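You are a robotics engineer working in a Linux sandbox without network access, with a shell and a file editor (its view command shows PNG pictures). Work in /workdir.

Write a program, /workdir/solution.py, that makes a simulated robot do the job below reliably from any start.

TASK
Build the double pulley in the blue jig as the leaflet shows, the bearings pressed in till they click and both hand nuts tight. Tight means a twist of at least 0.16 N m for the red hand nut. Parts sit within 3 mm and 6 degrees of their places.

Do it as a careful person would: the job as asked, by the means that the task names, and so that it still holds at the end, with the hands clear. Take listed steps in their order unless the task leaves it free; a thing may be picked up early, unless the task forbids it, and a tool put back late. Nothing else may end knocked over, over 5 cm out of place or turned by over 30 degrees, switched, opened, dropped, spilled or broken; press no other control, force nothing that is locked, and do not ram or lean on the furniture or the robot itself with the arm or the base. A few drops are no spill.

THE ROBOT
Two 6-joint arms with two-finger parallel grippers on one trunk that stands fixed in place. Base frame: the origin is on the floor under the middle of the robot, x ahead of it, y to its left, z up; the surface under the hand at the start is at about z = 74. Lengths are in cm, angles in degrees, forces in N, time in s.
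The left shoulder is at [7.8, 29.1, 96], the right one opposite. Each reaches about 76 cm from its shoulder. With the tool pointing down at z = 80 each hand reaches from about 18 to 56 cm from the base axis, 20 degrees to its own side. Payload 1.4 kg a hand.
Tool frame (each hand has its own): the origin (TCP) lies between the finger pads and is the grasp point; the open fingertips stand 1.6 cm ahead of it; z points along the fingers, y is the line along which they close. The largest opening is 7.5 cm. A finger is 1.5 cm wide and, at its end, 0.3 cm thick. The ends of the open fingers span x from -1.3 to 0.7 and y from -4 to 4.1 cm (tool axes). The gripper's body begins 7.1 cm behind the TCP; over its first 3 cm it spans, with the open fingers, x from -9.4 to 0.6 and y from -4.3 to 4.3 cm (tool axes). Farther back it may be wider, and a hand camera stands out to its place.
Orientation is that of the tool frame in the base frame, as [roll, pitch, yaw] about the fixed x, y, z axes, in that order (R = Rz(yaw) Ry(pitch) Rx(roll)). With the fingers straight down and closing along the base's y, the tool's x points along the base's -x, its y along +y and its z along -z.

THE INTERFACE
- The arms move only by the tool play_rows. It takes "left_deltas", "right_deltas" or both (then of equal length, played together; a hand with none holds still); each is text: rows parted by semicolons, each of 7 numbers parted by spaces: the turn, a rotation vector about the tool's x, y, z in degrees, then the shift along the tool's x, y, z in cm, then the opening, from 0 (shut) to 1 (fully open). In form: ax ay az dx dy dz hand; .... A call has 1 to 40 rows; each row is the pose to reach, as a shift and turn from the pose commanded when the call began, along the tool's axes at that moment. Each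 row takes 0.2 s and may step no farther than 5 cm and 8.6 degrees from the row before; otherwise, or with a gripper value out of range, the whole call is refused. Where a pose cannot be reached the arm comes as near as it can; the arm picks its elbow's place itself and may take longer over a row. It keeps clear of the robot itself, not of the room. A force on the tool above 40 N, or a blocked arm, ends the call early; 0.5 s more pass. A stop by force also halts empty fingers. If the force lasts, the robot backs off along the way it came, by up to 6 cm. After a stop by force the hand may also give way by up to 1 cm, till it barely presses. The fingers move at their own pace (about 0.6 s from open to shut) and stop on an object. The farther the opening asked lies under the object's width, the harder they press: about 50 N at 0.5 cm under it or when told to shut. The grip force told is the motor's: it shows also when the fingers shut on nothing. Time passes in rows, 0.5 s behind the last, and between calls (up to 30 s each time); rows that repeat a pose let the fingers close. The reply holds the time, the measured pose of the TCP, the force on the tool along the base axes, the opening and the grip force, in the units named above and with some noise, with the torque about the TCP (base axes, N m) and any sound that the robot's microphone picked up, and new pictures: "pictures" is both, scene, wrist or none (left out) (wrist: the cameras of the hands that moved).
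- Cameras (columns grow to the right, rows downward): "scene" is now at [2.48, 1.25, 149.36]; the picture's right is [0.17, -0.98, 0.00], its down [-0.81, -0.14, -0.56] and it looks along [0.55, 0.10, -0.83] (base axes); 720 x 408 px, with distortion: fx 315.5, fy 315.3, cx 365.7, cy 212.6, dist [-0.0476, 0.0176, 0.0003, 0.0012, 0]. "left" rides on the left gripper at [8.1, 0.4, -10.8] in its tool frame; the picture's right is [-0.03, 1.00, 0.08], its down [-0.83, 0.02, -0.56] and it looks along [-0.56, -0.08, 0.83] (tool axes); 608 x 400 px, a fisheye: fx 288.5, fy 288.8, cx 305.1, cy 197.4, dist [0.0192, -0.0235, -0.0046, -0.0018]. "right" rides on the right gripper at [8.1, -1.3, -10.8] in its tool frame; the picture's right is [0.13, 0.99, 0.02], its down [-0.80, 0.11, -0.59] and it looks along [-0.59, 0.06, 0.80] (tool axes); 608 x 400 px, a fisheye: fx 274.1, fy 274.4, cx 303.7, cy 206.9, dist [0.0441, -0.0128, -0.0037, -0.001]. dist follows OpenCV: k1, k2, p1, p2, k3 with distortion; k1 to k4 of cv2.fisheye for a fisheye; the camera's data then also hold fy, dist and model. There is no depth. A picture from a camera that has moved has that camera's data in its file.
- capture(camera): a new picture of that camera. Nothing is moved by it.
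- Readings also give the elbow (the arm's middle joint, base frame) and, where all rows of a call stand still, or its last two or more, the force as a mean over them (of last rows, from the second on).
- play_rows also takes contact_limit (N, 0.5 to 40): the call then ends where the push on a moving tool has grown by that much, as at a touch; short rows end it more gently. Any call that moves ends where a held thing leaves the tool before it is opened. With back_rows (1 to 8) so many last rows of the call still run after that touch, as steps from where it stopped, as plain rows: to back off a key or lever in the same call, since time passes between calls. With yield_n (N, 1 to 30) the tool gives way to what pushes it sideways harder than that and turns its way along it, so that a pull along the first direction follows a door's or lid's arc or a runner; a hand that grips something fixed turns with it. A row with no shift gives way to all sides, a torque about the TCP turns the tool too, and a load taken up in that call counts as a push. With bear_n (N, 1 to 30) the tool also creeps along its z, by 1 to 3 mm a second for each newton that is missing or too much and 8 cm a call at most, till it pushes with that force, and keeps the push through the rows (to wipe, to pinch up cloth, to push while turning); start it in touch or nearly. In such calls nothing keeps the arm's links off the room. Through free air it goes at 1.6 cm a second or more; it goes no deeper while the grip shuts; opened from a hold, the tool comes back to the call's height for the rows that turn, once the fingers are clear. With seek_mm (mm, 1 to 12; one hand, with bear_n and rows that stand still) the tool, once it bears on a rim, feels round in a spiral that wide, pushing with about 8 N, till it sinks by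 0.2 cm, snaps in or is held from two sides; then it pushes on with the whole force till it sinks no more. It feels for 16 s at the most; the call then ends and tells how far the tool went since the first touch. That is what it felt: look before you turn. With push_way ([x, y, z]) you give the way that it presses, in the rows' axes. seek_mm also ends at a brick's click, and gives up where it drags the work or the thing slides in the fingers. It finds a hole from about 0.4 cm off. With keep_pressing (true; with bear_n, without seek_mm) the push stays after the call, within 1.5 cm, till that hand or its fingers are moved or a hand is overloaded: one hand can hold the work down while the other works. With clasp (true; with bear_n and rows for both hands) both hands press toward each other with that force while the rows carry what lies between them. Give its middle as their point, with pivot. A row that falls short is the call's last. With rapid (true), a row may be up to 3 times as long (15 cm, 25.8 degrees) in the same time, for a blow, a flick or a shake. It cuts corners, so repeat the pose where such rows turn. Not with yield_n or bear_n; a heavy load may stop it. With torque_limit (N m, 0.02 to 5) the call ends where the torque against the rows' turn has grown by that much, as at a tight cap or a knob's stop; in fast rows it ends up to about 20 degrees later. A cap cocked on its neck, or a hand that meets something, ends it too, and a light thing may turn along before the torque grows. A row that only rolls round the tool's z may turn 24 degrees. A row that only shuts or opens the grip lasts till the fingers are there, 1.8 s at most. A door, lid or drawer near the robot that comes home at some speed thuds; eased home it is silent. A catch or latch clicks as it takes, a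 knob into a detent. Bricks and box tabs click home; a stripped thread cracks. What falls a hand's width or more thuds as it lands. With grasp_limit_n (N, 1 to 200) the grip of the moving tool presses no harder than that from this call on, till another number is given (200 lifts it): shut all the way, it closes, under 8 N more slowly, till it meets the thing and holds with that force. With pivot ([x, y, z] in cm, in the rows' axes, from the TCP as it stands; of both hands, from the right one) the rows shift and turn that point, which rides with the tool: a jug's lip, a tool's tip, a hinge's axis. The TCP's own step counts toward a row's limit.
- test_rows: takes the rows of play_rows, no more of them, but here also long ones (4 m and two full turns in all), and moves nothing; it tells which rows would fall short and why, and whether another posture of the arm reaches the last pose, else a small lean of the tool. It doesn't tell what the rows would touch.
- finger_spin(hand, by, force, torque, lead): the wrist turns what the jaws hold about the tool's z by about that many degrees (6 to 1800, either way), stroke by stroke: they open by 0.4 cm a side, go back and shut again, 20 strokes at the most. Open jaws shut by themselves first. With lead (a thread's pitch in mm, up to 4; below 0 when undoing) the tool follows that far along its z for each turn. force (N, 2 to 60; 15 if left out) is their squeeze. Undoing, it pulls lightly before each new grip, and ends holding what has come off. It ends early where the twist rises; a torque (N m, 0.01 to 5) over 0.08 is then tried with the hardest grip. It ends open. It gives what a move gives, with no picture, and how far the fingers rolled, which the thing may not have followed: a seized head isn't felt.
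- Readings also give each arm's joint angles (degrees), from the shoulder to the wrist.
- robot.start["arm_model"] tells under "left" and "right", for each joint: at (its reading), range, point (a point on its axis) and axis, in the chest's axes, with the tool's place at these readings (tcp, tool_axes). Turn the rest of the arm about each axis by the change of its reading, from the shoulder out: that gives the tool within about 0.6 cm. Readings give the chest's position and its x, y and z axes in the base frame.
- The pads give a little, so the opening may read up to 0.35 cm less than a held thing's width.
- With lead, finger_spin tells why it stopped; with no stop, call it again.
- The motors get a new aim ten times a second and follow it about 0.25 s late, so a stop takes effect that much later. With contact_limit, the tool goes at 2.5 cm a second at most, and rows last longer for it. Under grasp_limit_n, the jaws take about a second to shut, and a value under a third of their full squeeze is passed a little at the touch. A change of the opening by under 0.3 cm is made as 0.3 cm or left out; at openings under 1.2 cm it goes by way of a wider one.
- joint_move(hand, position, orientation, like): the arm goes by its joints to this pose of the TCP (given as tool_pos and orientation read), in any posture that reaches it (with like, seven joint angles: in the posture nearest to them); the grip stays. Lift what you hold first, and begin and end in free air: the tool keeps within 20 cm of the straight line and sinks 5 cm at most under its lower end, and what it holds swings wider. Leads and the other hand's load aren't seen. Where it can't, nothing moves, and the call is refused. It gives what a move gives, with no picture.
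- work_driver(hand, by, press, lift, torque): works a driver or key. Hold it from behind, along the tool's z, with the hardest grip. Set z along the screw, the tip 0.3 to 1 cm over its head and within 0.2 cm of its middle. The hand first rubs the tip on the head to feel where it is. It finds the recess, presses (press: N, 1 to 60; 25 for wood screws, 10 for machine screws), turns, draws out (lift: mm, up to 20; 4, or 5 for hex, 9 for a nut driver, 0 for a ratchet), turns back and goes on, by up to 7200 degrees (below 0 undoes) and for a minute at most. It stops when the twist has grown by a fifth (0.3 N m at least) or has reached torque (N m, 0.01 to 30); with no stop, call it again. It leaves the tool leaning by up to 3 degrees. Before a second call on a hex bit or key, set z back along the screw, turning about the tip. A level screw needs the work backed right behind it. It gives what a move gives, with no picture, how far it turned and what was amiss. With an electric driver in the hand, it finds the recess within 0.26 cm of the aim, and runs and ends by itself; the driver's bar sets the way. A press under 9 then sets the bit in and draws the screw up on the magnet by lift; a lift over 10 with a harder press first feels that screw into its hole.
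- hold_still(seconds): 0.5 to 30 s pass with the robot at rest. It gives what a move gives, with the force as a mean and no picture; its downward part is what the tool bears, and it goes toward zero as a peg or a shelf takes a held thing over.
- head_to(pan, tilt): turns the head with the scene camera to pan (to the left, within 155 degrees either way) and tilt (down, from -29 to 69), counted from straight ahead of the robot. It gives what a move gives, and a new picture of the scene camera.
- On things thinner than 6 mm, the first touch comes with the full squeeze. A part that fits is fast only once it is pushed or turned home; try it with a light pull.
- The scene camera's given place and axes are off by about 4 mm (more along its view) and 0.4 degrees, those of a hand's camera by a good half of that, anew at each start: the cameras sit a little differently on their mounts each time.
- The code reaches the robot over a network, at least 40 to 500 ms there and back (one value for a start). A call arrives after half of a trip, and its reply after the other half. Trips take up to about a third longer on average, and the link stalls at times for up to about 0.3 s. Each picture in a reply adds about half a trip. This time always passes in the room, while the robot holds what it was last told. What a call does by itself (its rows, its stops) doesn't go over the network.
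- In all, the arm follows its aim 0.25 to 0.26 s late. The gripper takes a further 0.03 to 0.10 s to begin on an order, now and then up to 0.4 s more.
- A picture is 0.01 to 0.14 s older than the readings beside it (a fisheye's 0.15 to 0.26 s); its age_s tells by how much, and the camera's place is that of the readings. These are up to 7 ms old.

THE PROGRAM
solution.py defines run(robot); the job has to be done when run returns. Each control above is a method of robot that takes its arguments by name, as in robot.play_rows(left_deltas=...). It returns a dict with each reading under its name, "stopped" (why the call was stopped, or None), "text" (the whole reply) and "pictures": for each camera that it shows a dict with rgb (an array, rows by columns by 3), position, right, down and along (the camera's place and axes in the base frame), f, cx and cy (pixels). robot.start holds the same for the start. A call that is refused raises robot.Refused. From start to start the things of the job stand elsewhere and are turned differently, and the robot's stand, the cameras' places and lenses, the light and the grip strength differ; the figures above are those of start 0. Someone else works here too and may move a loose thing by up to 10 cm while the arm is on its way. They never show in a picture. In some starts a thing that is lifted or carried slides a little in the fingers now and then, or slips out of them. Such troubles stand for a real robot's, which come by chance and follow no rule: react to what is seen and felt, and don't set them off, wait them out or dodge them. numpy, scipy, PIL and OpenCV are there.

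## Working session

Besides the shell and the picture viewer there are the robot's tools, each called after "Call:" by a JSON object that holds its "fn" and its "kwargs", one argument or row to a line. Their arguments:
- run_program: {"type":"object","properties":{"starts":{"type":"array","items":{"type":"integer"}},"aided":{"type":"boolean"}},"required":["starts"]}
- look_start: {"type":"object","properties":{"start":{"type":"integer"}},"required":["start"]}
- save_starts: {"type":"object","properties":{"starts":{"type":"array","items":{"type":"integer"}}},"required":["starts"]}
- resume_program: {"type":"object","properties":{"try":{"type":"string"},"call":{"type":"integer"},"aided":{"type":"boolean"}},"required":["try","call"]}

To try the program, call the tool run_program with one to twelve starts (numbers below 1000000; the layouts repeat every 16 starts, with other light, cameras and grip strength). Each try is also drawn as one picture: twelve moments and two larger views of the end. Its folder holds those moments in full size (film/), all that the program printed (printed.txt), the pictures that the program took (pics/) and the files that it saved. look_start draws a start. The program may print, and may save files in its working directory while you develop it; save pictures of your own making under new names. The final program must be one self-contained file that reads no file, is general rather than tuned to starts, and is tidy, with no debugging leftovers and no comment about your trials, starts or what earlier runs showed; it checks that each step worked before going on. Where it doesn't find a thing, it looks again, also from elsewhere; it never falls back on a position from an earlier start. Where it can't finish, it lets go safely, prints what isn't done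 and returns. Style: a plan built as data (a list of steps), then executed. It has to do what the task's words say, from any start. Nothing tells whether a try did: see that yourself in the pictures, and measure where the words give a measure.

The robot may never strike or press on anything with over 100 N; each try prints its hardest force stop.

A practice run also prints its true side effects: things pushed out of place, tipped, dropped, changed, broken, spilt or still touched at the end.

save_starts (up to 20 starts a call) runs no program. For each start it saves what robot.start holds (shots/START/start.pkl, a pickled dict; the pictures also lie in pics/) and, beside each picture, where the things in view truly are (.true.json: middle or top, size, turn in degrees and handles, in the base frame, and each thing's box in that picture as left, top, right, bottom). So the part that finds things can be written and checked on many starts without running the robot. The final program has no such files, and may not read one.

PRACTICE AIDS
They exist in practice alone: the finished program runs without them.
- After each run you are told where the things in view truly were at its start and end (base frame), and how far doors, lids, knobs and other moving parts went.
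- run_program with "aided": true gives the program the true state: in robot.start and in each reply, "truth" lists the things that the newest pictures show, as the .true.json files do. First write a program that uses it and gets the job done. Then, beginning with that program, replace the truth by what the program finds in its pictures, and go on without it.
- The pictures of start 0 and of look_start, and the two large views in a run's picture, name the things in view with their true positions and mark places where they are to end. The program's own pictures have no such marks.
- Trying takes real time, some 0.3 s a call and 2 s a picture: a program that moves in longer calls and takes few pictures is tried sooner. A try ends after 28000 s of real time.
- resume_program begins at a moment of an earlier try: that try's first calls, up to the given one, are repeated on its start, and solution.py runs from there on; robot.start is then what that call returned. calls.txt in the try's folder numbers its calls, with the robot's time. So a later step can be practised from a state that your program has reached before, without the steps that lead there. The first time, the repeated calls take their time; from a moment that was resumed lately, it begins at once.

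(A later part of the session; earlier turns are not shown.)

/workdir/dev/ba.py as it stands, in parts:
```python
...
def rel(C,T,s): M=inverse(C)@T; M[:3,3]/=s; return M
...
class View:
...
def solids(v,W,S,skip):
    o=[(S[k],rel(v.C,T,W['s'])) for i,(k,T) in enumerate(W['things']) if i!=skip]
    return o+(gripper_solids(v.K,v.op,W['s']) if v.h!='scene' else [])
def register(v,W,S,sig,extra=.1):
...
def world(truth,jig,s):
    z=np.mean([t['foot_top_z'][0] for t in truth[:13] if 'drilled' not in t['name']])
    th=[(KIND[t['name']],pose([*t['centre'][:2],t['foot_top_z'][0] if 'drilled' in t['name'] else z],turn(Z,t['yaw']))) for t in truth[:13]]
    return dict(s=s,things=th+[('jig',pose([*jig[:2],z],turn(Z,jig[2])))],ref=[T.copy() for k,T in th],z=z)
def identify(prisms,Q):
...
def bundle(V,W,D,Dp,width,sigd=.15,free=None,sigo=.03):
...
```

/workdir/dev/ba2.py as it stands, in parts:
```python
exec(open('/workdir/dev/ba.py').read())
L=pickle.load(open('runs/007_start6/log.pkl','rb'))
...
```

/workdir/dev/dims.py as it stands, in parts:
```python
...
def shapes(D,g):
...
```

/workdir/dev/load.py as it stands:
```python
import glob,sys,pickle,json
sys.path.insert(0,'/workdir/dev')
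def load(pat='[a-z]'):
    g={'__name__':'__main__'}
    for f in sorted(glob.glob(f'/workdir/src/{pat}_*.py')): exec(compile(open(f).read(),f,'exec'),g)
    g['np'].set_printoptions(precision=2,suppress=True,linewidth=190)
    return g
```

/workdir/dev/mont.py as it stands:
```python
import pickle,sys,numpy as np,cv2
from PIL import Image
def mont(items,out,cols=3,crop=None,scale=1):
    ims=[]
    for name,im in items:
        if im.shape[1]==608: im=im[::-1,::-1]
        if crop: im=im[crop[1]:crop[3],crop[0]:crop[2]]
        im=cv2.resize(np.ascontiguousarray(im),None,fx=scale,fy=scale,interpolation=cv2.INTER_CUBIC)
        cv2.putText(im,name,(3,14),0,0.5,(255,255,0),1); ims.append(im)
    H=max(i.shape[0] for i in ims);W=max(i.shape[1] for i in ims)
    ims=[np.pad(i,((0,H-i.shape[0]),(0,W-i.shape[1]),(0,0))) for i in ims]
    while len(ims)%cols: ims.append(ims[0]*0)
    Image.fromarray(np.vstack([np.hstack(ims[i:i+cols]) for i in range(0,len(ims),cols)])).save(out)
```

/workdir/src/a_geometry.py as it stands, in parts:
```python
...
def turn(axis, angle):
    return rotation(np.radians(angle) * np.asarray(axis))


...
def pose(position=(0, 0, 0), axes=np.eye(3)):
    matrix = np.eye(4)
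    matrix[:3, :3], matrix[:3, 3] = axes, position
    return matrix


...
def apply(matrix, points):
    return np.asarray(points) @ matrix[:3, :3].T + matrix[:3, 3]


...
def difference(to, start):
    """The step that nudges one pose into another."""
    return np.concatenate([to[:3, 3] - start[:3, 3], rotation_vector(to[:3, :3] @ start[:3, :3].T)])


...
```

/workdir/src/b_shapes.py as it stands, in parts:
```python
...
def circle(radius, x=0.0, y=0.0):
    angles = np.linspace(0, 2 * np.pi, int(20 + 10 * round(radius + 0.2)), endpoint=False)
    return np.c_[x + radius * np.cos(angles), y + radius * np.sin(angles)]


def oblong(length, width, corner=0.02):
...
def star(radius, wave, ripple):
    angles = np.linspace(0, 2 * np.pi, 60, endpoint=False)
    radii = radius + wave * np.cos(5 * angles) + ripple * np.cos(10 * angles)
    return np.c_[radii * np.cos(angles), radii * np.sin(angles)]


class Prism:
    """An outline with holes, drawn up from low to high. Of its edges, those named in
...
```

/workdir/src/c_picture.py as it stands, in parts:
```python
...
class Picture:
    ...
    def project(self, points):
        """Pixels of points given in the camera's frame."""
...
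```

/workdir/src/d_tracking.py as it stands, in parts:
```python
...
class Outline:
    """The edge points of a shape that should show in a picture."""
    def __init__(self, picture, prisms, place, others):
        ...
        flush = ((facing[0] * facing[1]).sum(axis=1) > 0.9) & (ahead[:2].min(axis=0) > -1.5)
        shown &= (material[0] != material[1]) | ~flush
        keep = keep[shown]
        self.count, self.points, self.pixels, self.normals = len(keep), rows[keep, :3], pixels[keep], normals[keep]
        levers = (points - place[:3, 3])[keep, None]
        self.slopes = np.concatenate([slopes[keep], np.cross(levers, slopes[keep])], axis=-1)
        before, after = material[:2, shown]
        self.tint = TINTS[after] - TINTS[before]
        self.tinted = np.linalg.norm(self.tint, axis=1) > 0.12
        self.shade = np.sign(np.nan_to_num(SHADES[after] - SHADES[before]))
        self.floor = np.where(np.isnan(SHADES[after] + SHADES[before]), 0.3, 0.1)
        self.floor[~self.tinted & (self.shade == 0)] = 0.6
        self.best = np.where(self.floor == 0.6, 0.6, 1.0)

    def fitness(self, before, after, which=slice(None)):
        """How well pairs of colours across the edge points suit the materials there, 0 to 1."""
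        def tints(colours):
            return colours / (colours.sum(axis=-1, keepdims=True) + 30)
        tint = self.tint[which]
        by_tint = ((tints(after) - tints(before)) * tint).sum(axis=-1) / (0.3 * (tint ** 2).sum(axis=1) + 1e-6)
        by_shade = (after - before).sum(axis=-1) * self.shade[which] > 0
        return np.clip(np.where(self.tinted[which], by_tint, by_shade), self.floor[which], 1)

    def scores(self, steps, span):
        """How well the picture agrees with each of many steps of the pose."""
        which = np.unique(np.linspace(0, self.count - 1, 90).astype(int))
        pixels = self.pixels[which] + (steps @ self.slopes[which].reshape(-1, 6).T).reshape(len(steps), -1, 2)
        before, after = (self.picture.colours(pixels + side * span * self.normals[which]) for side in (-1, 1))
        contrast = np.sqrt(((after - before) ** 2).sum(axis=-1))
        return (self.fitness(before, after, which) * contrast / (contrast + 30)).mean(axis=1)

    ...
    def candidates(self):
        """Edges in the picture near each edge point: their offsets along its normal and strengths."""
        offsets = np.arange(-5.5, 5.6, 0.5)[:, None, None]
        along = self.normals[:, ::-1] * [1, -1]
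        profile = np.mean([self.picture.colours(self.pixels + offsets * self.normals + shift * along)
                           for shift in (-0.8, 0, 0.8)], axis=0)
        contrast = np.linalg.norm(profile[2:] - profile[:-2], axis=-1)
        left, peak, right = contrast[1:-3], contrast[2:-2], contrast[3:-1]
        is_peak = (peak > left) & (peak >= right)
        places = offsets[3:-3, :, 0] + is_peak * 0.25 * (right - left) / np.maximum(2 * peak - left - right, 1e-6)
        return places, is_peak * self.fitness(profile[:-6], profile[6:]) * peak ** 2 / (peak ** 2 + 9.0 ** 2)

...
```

View /workdir/dev/v0.png

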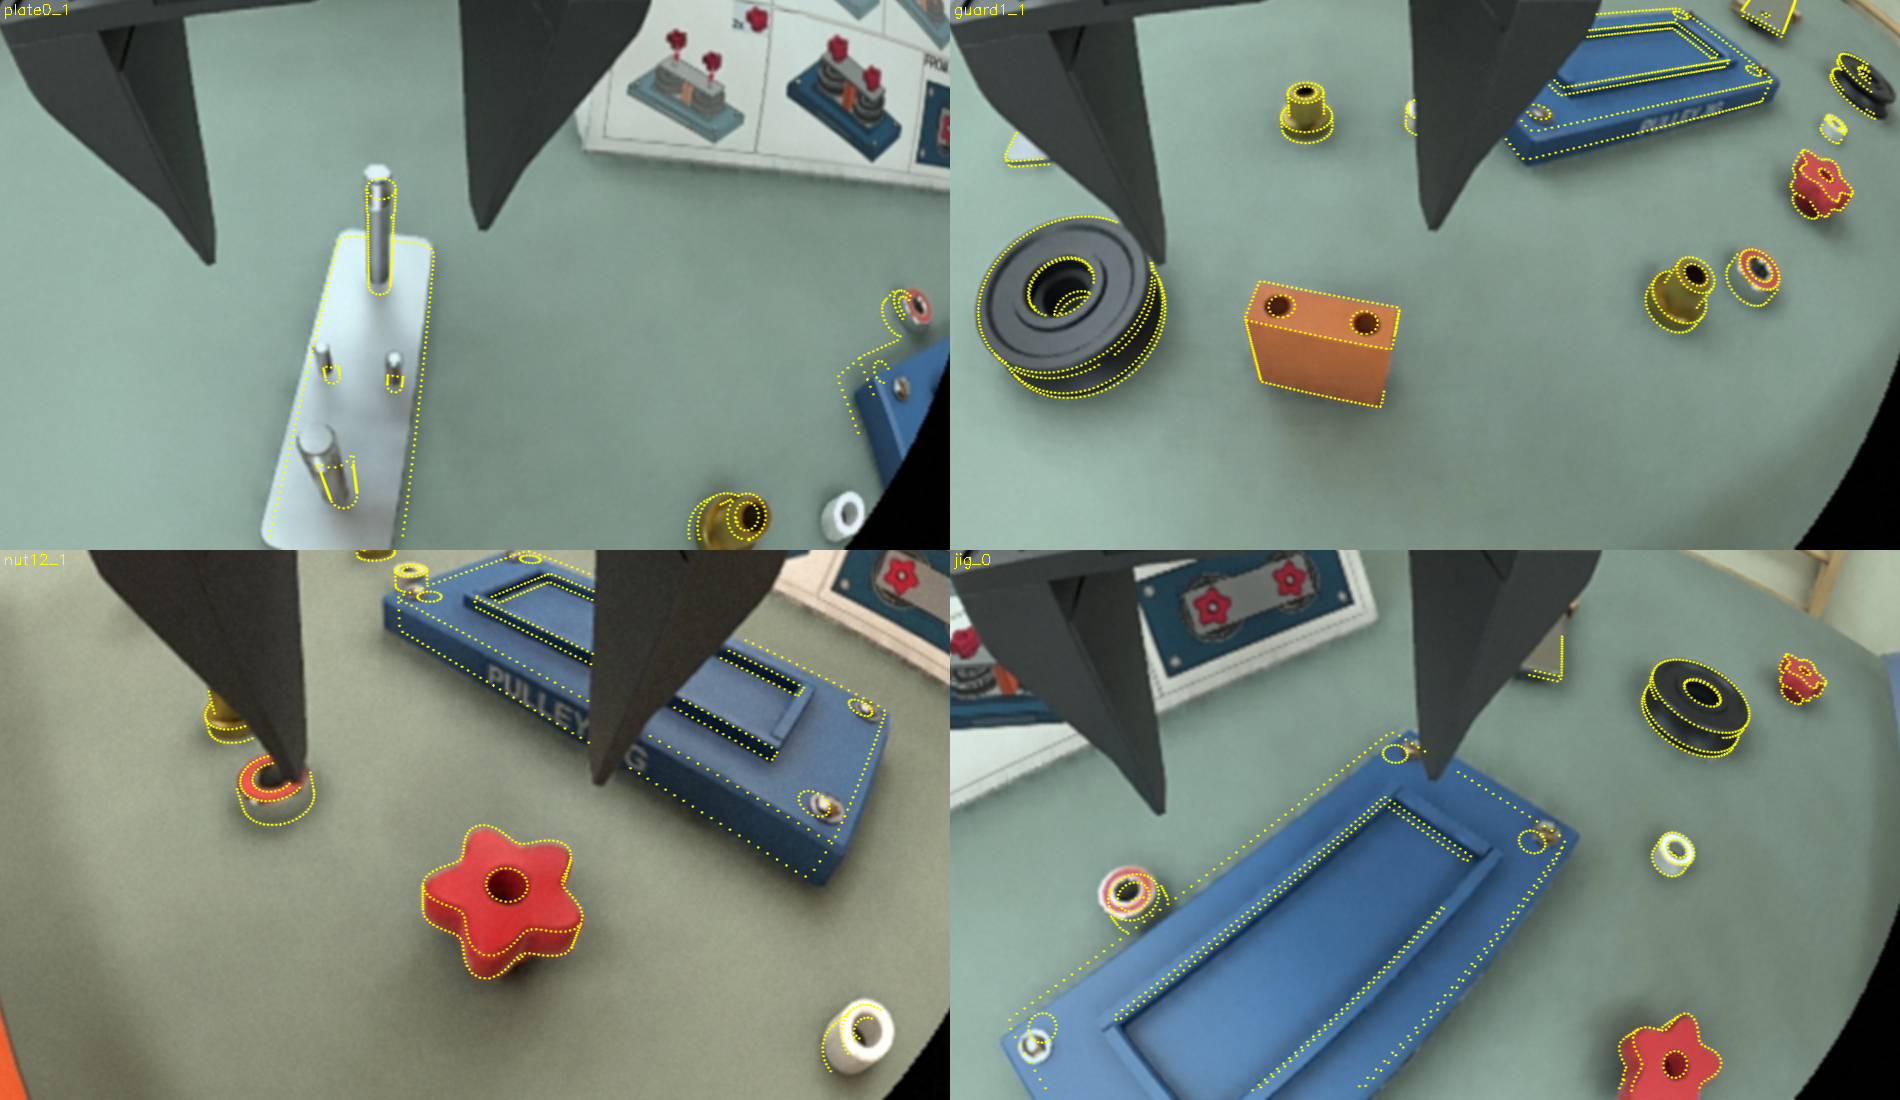

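```bash
cd /workdir && python3 - <<'E'
s=open('src/b_shapes.py').read()
s=s.replace("int(20 + 10 * round(radius + 0.2))","32 if radius < 2.4 else 64")
open('src/b_shapes.py','w').write(s)
s=open('dev/ba.py').read()
s=s.replace("    return dict(s=s,things=th+[('jig',pose([*jig[:2],z],turn(Z,jig[2])))],","    th+=[('jig',pose([*jig[:2],z],turn(Z,jig[2])))]\n    return dict(s=s,things=th,")
open('dev/ba.py','w').write(s)
E
sed -i '1i import os; os.environ["OMP_NUM_THREADS"]=os.environ["OPENBLAS_NUM_THREADS"]="1"' dev/load.py
time python3 dev/ba2.py
```

```text
76 ['plate0_1', 'plate0_2', 'plate2_0', 'plate2_1', 'bush3_1', 'bush3_2', 'bearing9_2', 'rand', 'rand', 'rand', 'rand', 'rand']
2.5 0.195 {'plate': [1.14, 0.96], 'bush': [1.11, 0.9], 'spacer': [1.02, 0.74], 'bearing': [0.86, 0.82], 'jig': [0.9, 1.14], 'guard': [0.98, 0.88], 'cover': [0.89, 0.89], 'wheel': [1.05, 0.7], 'nut': [0.9, 1.04]}
2.5 0.112 {'plate': [1.25, 0.71], 'bush': [1.18, 0.72], 'spacer': [1.04, 0.66], 'bearing': [0.89, 0.74], 'jig': [1.03, 0.81], 'guard': [1.04, 0.58], 'cover': [0.95, 0.73], 'wheel': [1.08, 0.58], 'nut': [0.98, 0.67]}
2 0.066 {'plate': [1.18, 0.49], 'bush': [1.09, 0.58], 'spacer': [0.98, 0.56], 'bearing': [0.83, 0.58], 'jig': [0.99, 0.57], 'guard': [1.0, 0.44], 'cover': [0.9, 0.56], 'wheel': [1.01, 0.47], 'nut': [0.96, 0.53]}
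2 0.046 {'plate': [1.19, 0.45], 'bush': [1.09, 0.56], 'spacer': [0.98, 0.54], 'bearing': [0.84, 0.55], 'jig': [1.01, 0.53], 'guard': [1.01, 0.42], 'cover': [0.91, 0.51], 'wheel': [1.02, 0.43], 'nut': [0.96, 0.51]}
1.5 0.136 {'plate': [1.02, 0.37], 'bush': [0.94, 0.49], 'spacer': [0.89, 0.48], 'bearing': [0.74, 0.51], 'jig': [0.9, 0.44], 'guard': [0.95, 0.34], 'cover': [0.83, 0.42], 'wheel': [0.93, 0.38], 'nut': [0.9, 0.45]}
1.5 0.159 {'plate': [1.03, 0.36], 'bush': [0.95, 0.48], 'spacer': [0.89, 0.44], 'bearing': [0.74, 0.51], 'jig': [0.9, 0.43], 'guard': [0.95, 0.33], 'cover': [0.84, 0.4], 'wheel': [0.94, 0.35], 'nut': [0.9, 0.44]}
1.2 0.109 {'plate': [0.89, 0.35], 'bush': [0.84, 0.45], 'spacer': [0.83, 0.41], 'bearing': [0.66, 0.51], 'jig': [0.82, 0.41], 'guard': [0.9, 0.3], 'cover': [0.78, 0.37], 'wheel': [0.88, 0.34], 'nut': [0.86, 0.42]}
1 0.064 {'plate': [0.8, 0.36], 'bush': [0.77, 0.43], 'spacer': [0.8, 0.39], 'bearing': [0.6, 0.5], 'jig': [0.76, 0.4], 'guard': [0.87, 0.28], 'cover': [0.75, 0.34], 'wheel': [0.84, 0.32], 'nut': [0.82, 0.4]}
76 ['plate0_2', 'bearing9_2', 'rand', 'rand', 'rand', 'rand']
1.5 0.032 {'plate': [1.03, 0.35], 'bush': [0.94, 0.5], 'spacer': [0.9, 0.43], 'bearing': [0.74, 0.51], 'jig': [0.89, 0.47], 'guard': [0.94, 0.36], 'cover': [0.83, 0.42], 'wheel': [0.92, 0.39], 'nut': [0.89, 0.49]}
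1.2 0.027 {'plate': [0.91, 0.32], 'bush': [0.84, 0.45], 'spacer': [0.84, 0.4], 'bearing': [0.66, 0.5], 'jig': [0.82, 0.42], 'guard': [0.9, 0.29], 'cover': [0.79, 0.35], 'wheel': [0.88, 0.33], 'nut': [0.86, 0.42]}
1 0.027 {'plate': [0.82, 0.32], 'bush': [0.77, 0.43], 'spacer': [0.8, 0.38], 'bearing': [0.6, 0.49], 'jig': [0.76, 0.41], 'guard': [0.87, 0.28], 'cover': [0.74, 0.34], 'wheel': [0.85, 0.32], 'nut': [0.82, 0.4]}
1 0.025 {'plate': [0.83, 0.3], 'bush': [0.77, 0.42], 'spacer': [0.8, 0.38], 'bearing': [0.6, 0.48], 'jig': [0.76, 0.41], 'guard': [0.87, 0.27], 'cover': [0.74, 0.33], 'wheel': [0.85, 0.32], 'nut': [0.82, 0.4]}
0.8 0.02 {'plate': [0.74, 0.33], 'bush': [0.7, 0.4], 'spacer': [0.76, 0.36], 'bearing': [0.53, 0.46], 'jig': [0.7, 0.4], 'guard': [0.84, 0.26], 'cover': [0.7, 0.32], 'wheel': [0.81, 0.31], 'nut': [0.77, 0.37]}
0.8 0.028 {'plate': [0.74, 0.32], 'bush': [0.7, 0.4], 'spacer': [0.76, 0.36], 'bearing': [0.54, 0.45], 'jig': [0.7, 0.39], 'guard': [0.84, 0.25], 'cover': [0.7, 0.31], 'wheel': [0.81, 0.3], 'nut': [0.77, 0.37]}
0.8 0.029 {'plate': [0.75, 0.32], 'bush': [0.69, 0.4], 'spacer': [0.76, 0.35], 'bearing': [0.54, 0.44], 'jig': [0.7, 0.39], 'guard': [0.83, 0.25], 'cover': [0.7, 0.31], 'wheel': [0.81, 0.3], 'nut': [0.77, 0.37]}
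0.8 0.025 {'plate': [0.75, 0.32], 'bush': [0.69, 0.4], 'spacer': [0.76, 0.35], 'bearing': [0.54, 0.44], 'jig': [0.7, 0.39], 'guard': [0.83, 0.25], 'cover': [0.7, 0.31], 'wheel': [0.81, 0.3], 'nut': [0.77, 0.37]}
{'jL': 22.96, 'jW': 9.925, 'jH': 1.736, 'jc': 0.287, 'rL': 14.407, 'rW': 4.806, 'rT': 0.316, 'rH': 0.594, 'sx': 10.194, 'sy': 3.688, 'sr': 0.618, 'sh': 0.262, 'pL': 13.854, 'pW': 4.252, 'pT': 0.142, 'pc': 0.661, 'stx': 4.609, 'sr1': 0.454, 'sr2': 0.432, 'sz1': 4.822, 'sz2': 6.215, 'piy': 1.305, 'pir': 0.272, 'piz': 1.854, 'gT': 1.401, 'gW': 4.17, 'gH': 4.045, 'gr': 0.351, 'gy': 1.293, 'cL': 13.996, 'cW': 4.383, 'cT': 0.004, 'cr': 0.534, 'cx': 4.592, 'bR': 1.291, 'bz': 0.599, 'br': 0.823, 'bH': 2.016, 'bi': 0.497, 'wR': 3.491, 'wH': 1.982, 'wf': 0.0, 'wi': 1.347, 'wh': 1.346, 'wh2': 2.035, 'wg': 2.8, 'wz': 0.006, 'eR': 0.854, 'eH': 0.841, 'ei': 0.305, 'er1': 1.19, 'er2': 0.572, 'aR': 0.957, 'aH': 0.838, 'ai': 0.508, 'nR': 1.746, 'nw': 0.287, 'nw2': 0.026, 'nH': 2.162, 'nz': 1.059, 'nr': 1.092, 'ni': 0.524}
('jig', array([[-0.02, -1.  , -0.  , 45.57],
       [ 1.  , -0.02, -0.  ,  4.66],
       [ 0.  , -0.  ,  1.  , 73.3 ],
       [ 0.  ,  0.  ,  0.  ,  1.  ]]))
[[ 0.08 -0.03 -0.03  0.02  0.02 -0.03  0.01  0.03 -0.06 -0.02  0.11 -0.02 -0.09 -0.38]
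 [-0.   -0.    0.02 -0.03  0.03  0.03  0.05  0.05  0.05 -0.06 -0.01 -0.03 -0.1  -0.09]
 [ 0.   -0.   -0.01 -0.    0.    0.   -0.    0.    0.   -0.   -0.    0.   -0.01  0.01]]
real	1m44.413s
user	1m43.701s
sys	0m1.003s
```

```bash
cd /workdir && python3 - <<'E'
import json,numpy as np
rows=[]
for s in range(16):
    T=json.load(open(f'shots/{s}/pics/000_scene.true.json'))['things']
    d={t['name']:t['size'] for t in T}
    rows.append(np.concatenate([d[k] for k in ('studded side plate','orange cable guard','drilled side plate','brass bush','black pulley wheel','white spacer','ball bearing','red hand nut')]))
A=np.array(rows); s=A[:,0]/14
from scipy.optimize import least_squares
def f(x): r=np.outer(x[:16],np.r_[14,x[16:]])-A; return np.r_[(np.maximum(np.abs(r)-.045,0)*30).ravel(),r.ravel()]
x=least_squares(f,np.r_[s,(A/s[:,None]).mean(0)[1:]]).x
print(x[:16].round(4)); print(np.r_[14,x[16:]].round(3).reshape(-1,3))
E
cat > dev/zoom.py <<'E'
def zoom(v,W,S,i,size=420,dots=True,centre=None,half=None):
    k,T=W['things'][i]; M=rel(v.C,T,W['s']); o=Outline(v.p,S[k],M,solids(v,W,S,i))
    if not o.count: return np.zeros((size,size,3),np.uint8)
    c=(o.pixels.max(0)+o.pixels.min(0))/2 if centre is None else v.p.project(apply(M,centre)); h=half or (o.pixels.max(0)-o.pixels.min(0)).max()/2+5; sc=size/2/h
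    A=np.array([[-sc,0,size/2+sc*c[0]],[0,-sc,size/2+sc*c[1]]]); im=cv2.warpAffine(v.raw,A,(size,size),flags=cv2.INTER_CUBIC)
    if k=='wheel': im=(255*(im/255)**.6).astype(np.uint8)
    if dots:
        for u in o.pixels: cv2.circle(im,tuple(int(a) for a in (A@[*u,1])*16),14,(0,255,255) if k in('bush',) else (255,255,0) if k not in('plate','spacer') else (255,0,0),-1,cv2.LINE_AA,4)
    return im
E
cat > dev/ba3.py <<'E'
exec(open('/workdir/dev/ba.py').read()); exec(open('/workdir/dev/zoom.py').read())
D,W,C=pickle.load(open('dev/ba2.pkl','rb'))
V=[View(n,r) for n,r,c in pickle.load(open('runs/006_start6/log.pkl','rb'))]
for v,c in zip(V,C): v.C=c[2]
V={v.name:v for v in V}; S=shapes(D,g)
mont([(n,zoom(V[n],W,S,i,**kw)) for n,i,kw in [('bush3_2',3,{}),('wheel4_2',4,{}),('wheel4_1',4,{}),('jig_2',7,{}),('spacer5_2',5,{}),('bearing11_2',11,{}),('nut12_2',12,{}),('guard1_2',12,{}),('plate0_2',0,dict(centre=[-4.5,0,5.5],half=35)),('plate0_1',0,{}),('plate2_2',2,dict(centre=[-5,0,0],half=55)),('jig_2',13,dict(centre=[8,0,2],half=75))]],'dev/v0.png',cols=4)
E
python3 dev/ba3.py
```

```text
[0.9847 0.9626 0.9847 0.9818 0.9863 0.9354 0.9712 0.9712 0.9242 0.9863
 0.9611 0.9331 0.9372 0.9952 0.9675 0.9331]
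[[14.     4.398  6.443]
 [ 1.399  4.191  4.152]
 [14.     4.398  0.415]
 [ 2.602  2.602  2.147]
 [ 7.007  7.007  2.209]
 [ 1.9    1.9    1.006]
 [ 2.602  2.602  1.006]
 [ 3.899  4.075  2.397]]
```

View /workdir/dev/v0.png

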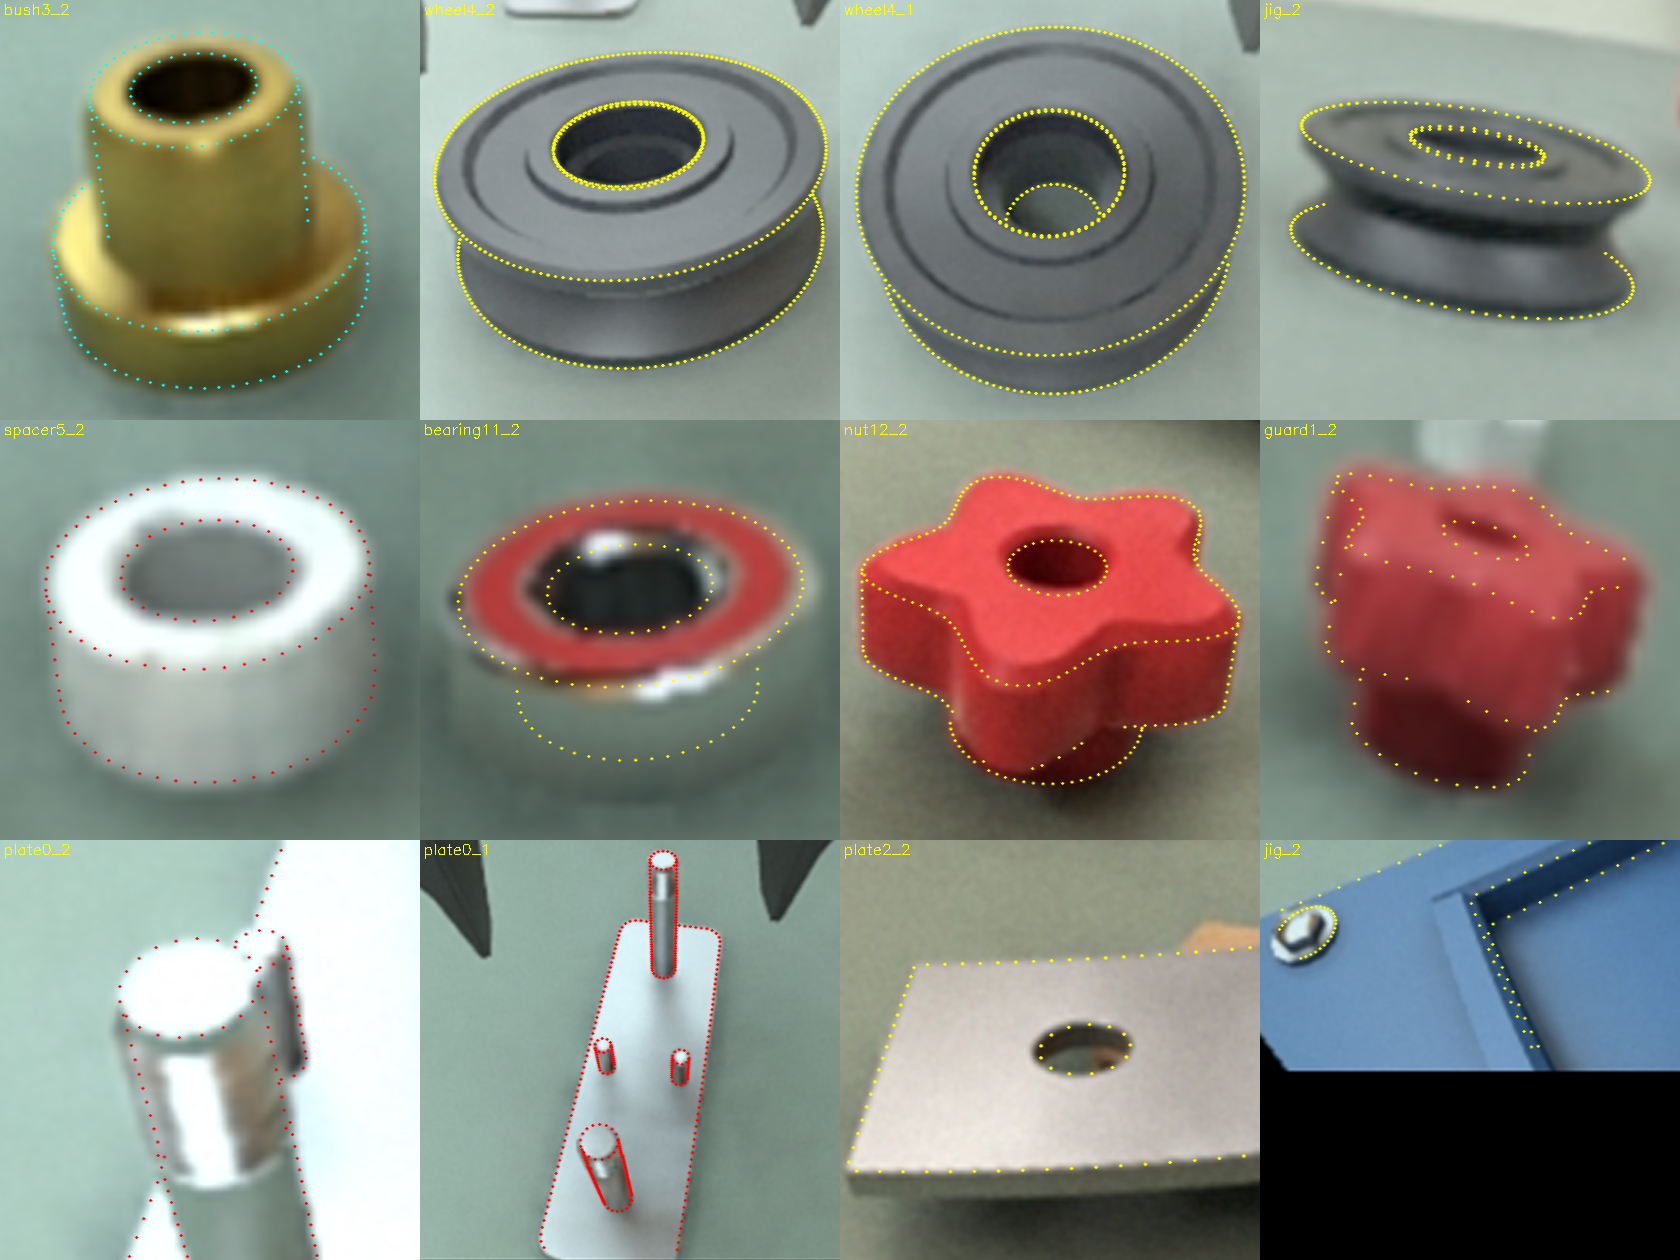

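```bash
cd /workdir && cat > dev/dims.py <<'E'
D0=dict(jL=23,jW=10,jH=1.9,jb=.05,rL=14.4,rW=4.8,rT=.55,rH=.6,sx=10.2,sy=3.7,sr=.62,sh=.12,
 pL=13.9,pW=4.3,pc=.66,stx=4.6,sr1=.455,sr2=.49,sr3=.42,sz1=5.05,piy=1.3,pir=.275,piz=2.05,
 gT=1.4,gW=4.18,gb=.03,gr=.35,gy=1.3,gH=4.13,
 cL=14,cW=4.4,cr=.55,cx=4.6,
 bR=1.3,bz=.72,br=.85,bH=2.13,bi=.5,bb=.05,
 wR=3.49,wH=2.15,wi=1.35,wz=.08,wR2=3.49,
 eR=1.3,eH=.98,er1=1.08,er2=.73,
 aR=.95,aH=.97,ai=.51,ab=.05,
 nR=1.75,nw=.29,nw2=0.03,nH=2.33,nz=1.15,nr=1.1,ni=.53,nb=.05)
def shapes(D,g):
    globals().update(g); d=type('D',(),D)
    S={}
    S['jig']=[Prism(BLUE,oblong(d.jL,d.jW,.3),d.jb,d.jH),Prism(BLUE,oblong(d.rL+2*d.rT,d.rW+2*d.rT),d.jH,d.jH+d.rH,[oblong(d.rL,d.rW)])]+[Prism(STEEL,circle(d.sr,a*d.sx,b*d.sy),d.jH,d.jH+d.sh,shows='top') for a in(1,-1) for b in (1,-1)]+[Prism(STEEL,circle(.4,a*d.sx,b*d.sy),d.jH,d.jH+.4,shows='') for a in(1,-1) for b in (1,-1)]
    S['plate']=[Prism(STEEL,oblong(d.pL,d.pW,d.pc),0,.39,shows='top')]+[p for a in (1,-1) for p in (Prism(STEEL,circle(d.sr1,a*d.stx),.4,d.sz1,shows='bottom sides'),Prism(STEEL,circle(d.sr2,a*d.stx),d.sz1,6.36,shows='bottom sides'),Prism(STEEL,circle(d.sr3,a*d.stx),6.36,6.45,shows='top'),Prism(STEEL,circle(d.pir,0,a*d.piy),.4,d.piz))]
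    S['guard']=[Prism(ORANGE,oblong(d.gT,d.gW,.08),d.gb,d.gH,[circle(d.gr,0,a*d.gy) for a in (1,-1)])]
    S['cover']=[Prism(STEEL,oblong(d.cL,d.cW),0,.4,[circle(d.cr,a*d.cx) for a in (1,-1)],'top bottom')]
    S['bush']=[Prism(BRASS,circle(d.bR),d.bb,d.bz,[circle(d.bi)]),Prism(BRASS,circle(d.br),d.bz,d.bH,[circle(d.bi)],'top sides')]
    S['wheel']=[Prism(BLACK,circle(d.wR2),d.wz,d.wz+.02,[circle(.95)],'top'),Prism(BLACK,circle(2.8),.1,2.1,[circle(d.wi)],''),Prism(BLACK,circle(d.wR),d.wH-.15,d.wH,[circle(d.wi)],'top')]
    S['bearing']=[Prism(STEEL,circle(1.3),0.05,.9,[circle(.52)],''),Prism(RED,circle(d.er1),d.eH-.01,d.eH,[circle(d.er2)],'top')]
    S['spacer']=[Prism(WHITE,circle(d.aR),d.ab,d.aH,[circle(d.ai)])]
    S['nut']=[Prism(RED,circle(d.nr),d.nb,d.nz,[circle(d.ni)],'bottom sides'),Prism(RED,star(d.nR,d.nw,d.nw2),d.nz,d.nH,[circle(d.ni)])]
    return S
KIND={'studded side plate':'plate','orange cable guard':'guard','drilled side plate':'cover','brass bush':'bush','black pulley wheel':'wheel','white spacer':'spacer','ball bearing':'bearing','red hand nut':'nut'}
E
python3 - <<'E'
s=open('src/d_tracking.py').read()
s=s.replace("""        contrast = np.linalg.norm(profile[2:] - profile[:-2], axis=-1)
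""","""        contrast = self.contrast(profile[:-2], profile[2:])
""")
s=s.replace("""        contrast = np.sqrt(((after - before) ** 2).sum(axis=-1))
""","""        contrast = self.contrast(before, after, which)
""")
s=s.replace("""    def fitness(self""","""    def contrast(self, before, after, which=slice(None)):
        \"\"\"The change of colour across the edge points; beside red only its hue counts, not glints.\"\"\"
        change = after - before
        return np.where(self.red[which], np.abs(change @ np.float32([1, -0.5, -0.5])), np.sqrt((change ** 2).sum(axis=-1)))

    def fitness(self""")
s=s.replace("""        self.tinted = np""","""        self.red = (before == RED) != (after == RED)
        self.tinted = np""")
open('src/d_tracking.py','w').write(s)
E
cat > dev/ba2.py <<'E'
exec(open('/workdir/dev/ba.py').read())
L=pickle.load(open('runs/007_start6/log.pkl','rb'))
W=world(L[1][1]['truth'],(45.57,4.66,91.1),.9712)
V=[View(n,r) for n,r,c in pickle.load(open('runs/006_start6/log.pkl','rb'))+L if not n.startswith(('fing','other','small'))]
D=dict(D0)
S=shapes(D,g)
for v in V: register(v,W,S,[.6]*3+[.045]*3 if v.h!='scene' else [.5]*3+[.008]*3,.07)
def good(v): return sum(q>.55 and su<4 for q,su,c in v.seen.values())>=3
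print(len(V),[v.name for v in V if not good(v)])
for w in (1.5,1.2,1,1,.8,.8,.8,.8): bundle(V,W,D,D0,w,.1,free=[k for k in D if k not in('gH','jb')])
print({k:round(float(v),3) for k,v in D.items()}); print(W['things'][-1]); print(np.array([difference(T,R) for (k,T),R in zip(W['things'],W['ref'])])[:,[0,1,5]].T)
pickle.dump((D,W,[(v.name,v.h,v.C,v.cov) for v in V]),open('dev/ba2.pkl','wb'))
E
time python3 dev/ba2.py | tail -12; python3 dev/ba3.py
```

```text
0.8 0.011 {'plate': [0.74, 0.32], 'bush': [0.71, 0.39], 'spacer': [0.76, 0.36], 'bearing': [0.61, 0.42], 'jig': [0.69, 0.39], 'guard': [0.84, 0.25], 'cover': [0.63, 0.39], 'wheel': [0.83, 0.3], 'nut': [0.76, 0.37]}
0.8 0.012 {'plate': [0.75, 0.31], 'bush': [0.71, 0.38], 'spacer': [0.76, 0.36], 'bearing': [0.62, 0.42], 'jig': [0.7, 0.39], 'guard': [0.84, 0.25], 'cover': [0.63, 0.38], 'wheel': [0.83, 0.3], 'nut': [0.76, 0.37]}
0.8 0.01 {'plate': [0.75, 0.31], 'bush': [0.71, 0.38], 'spacer': [0.76, 0.35], 'bearing': [0.62, 0.42], 'jig': [0.7, 0.39], 'guard': [0.84, 0.24], 'cover': [0.63, 0.38], 'wheel': [0.83, 0.29], 'nut': [0.76, 0.37]}
0.8 0.01 {'plate': [0.75, 0.31], 'bush': [0.71, 0.38], 'spacer': [0.76, 0.35], 'bearing': [0.62, 0.42], 'jig': [0.7, 0.38], 'guard': [0.84, 0.24], 'cover': [0.63, 0.38], 'wheel': [0.83, 0.29], 'nut': [0.76, 0.37]}
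{'jL': 22.977, 'jW': 9.941, 'jH': 1.825, 'jb': 0.05, 'rL': 14.365, 'rW': 4.765, 'rT': 0.386, 'rH': 0.617, 'sx': 10.207, 'sy': 3.696, 'sr': 0.625, 'sh': 0.24, 'pL': 13.894, 'pW': 4.273, 'pc': 0.688, 'stx': 4.614, 'sr1': 0.453, 'sr2': 0.48, 'sr3': 0.397, 'sz1': 5.08, 'piy': 1.296, 'pir': 0.272, 'piz': 2.045, 'gT': 1.394, 'gW': 4.182, 'gb': 0.038, 'gr': 0.352, 'gy': 1.295, 'gH': 4.13, 'cL': 13.922, 'cW': 4.355, 'cr': 0.54, 'cx': 4.589, 'bR': 1.279, 'bz': 0.669, 'br': 0.832, 'bH': 2.085, 'bi': 0.497, 'bb': -0.003, 'wR': 3.499, 'wH': 2.061, 'wi': 1.374, 'wz': 0.065, 'wR2': 3.5, 'eR': 1.3, 'eH': 0.968, 'er1': 1.159, 'er2': 0.697, 'aR': 0.959, 'aH': 0.903, 'ai': 0.511, 'ab': 0.051, 'nR': 1.752, 'nw': 0.291, 'nw2': 0.026, 'nH': 2.233, 'nz': 1.121, 'nr': 1.104, 'ni': 0.525, 'nb': 0.082}
('jig', array([[-0.02, -1.  , -0.  , 45.58],
       [ 1.  , -0.02, -0.  ,  4.66],
       [ 0.  , -0.  ,  1.  , 73.3 ],
       [ 0.  ,  0.  ,  0.  ,  1.  ]]))
[[ 0.03 -0.03 -0.04  0.05  0.03 -0.02  0.01  0.02 -0.06  0.02  0.1  -0.02 -0.09  0.01]
 [-0.01  0.01  0.01 -0.01  0.06  0.04  0.06  0.04  0.04 -0.05 -0.05 -0.03 -0.11 -0.  ]
 [ 0.   -0.01 -0.01  0.   -0.   -0.   -0.    0.   -0.    0.   -0.    0.   -0.01 -0.  ]]
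real	0m52.493s
user	0m51.696s
sys	0m0.790s
```

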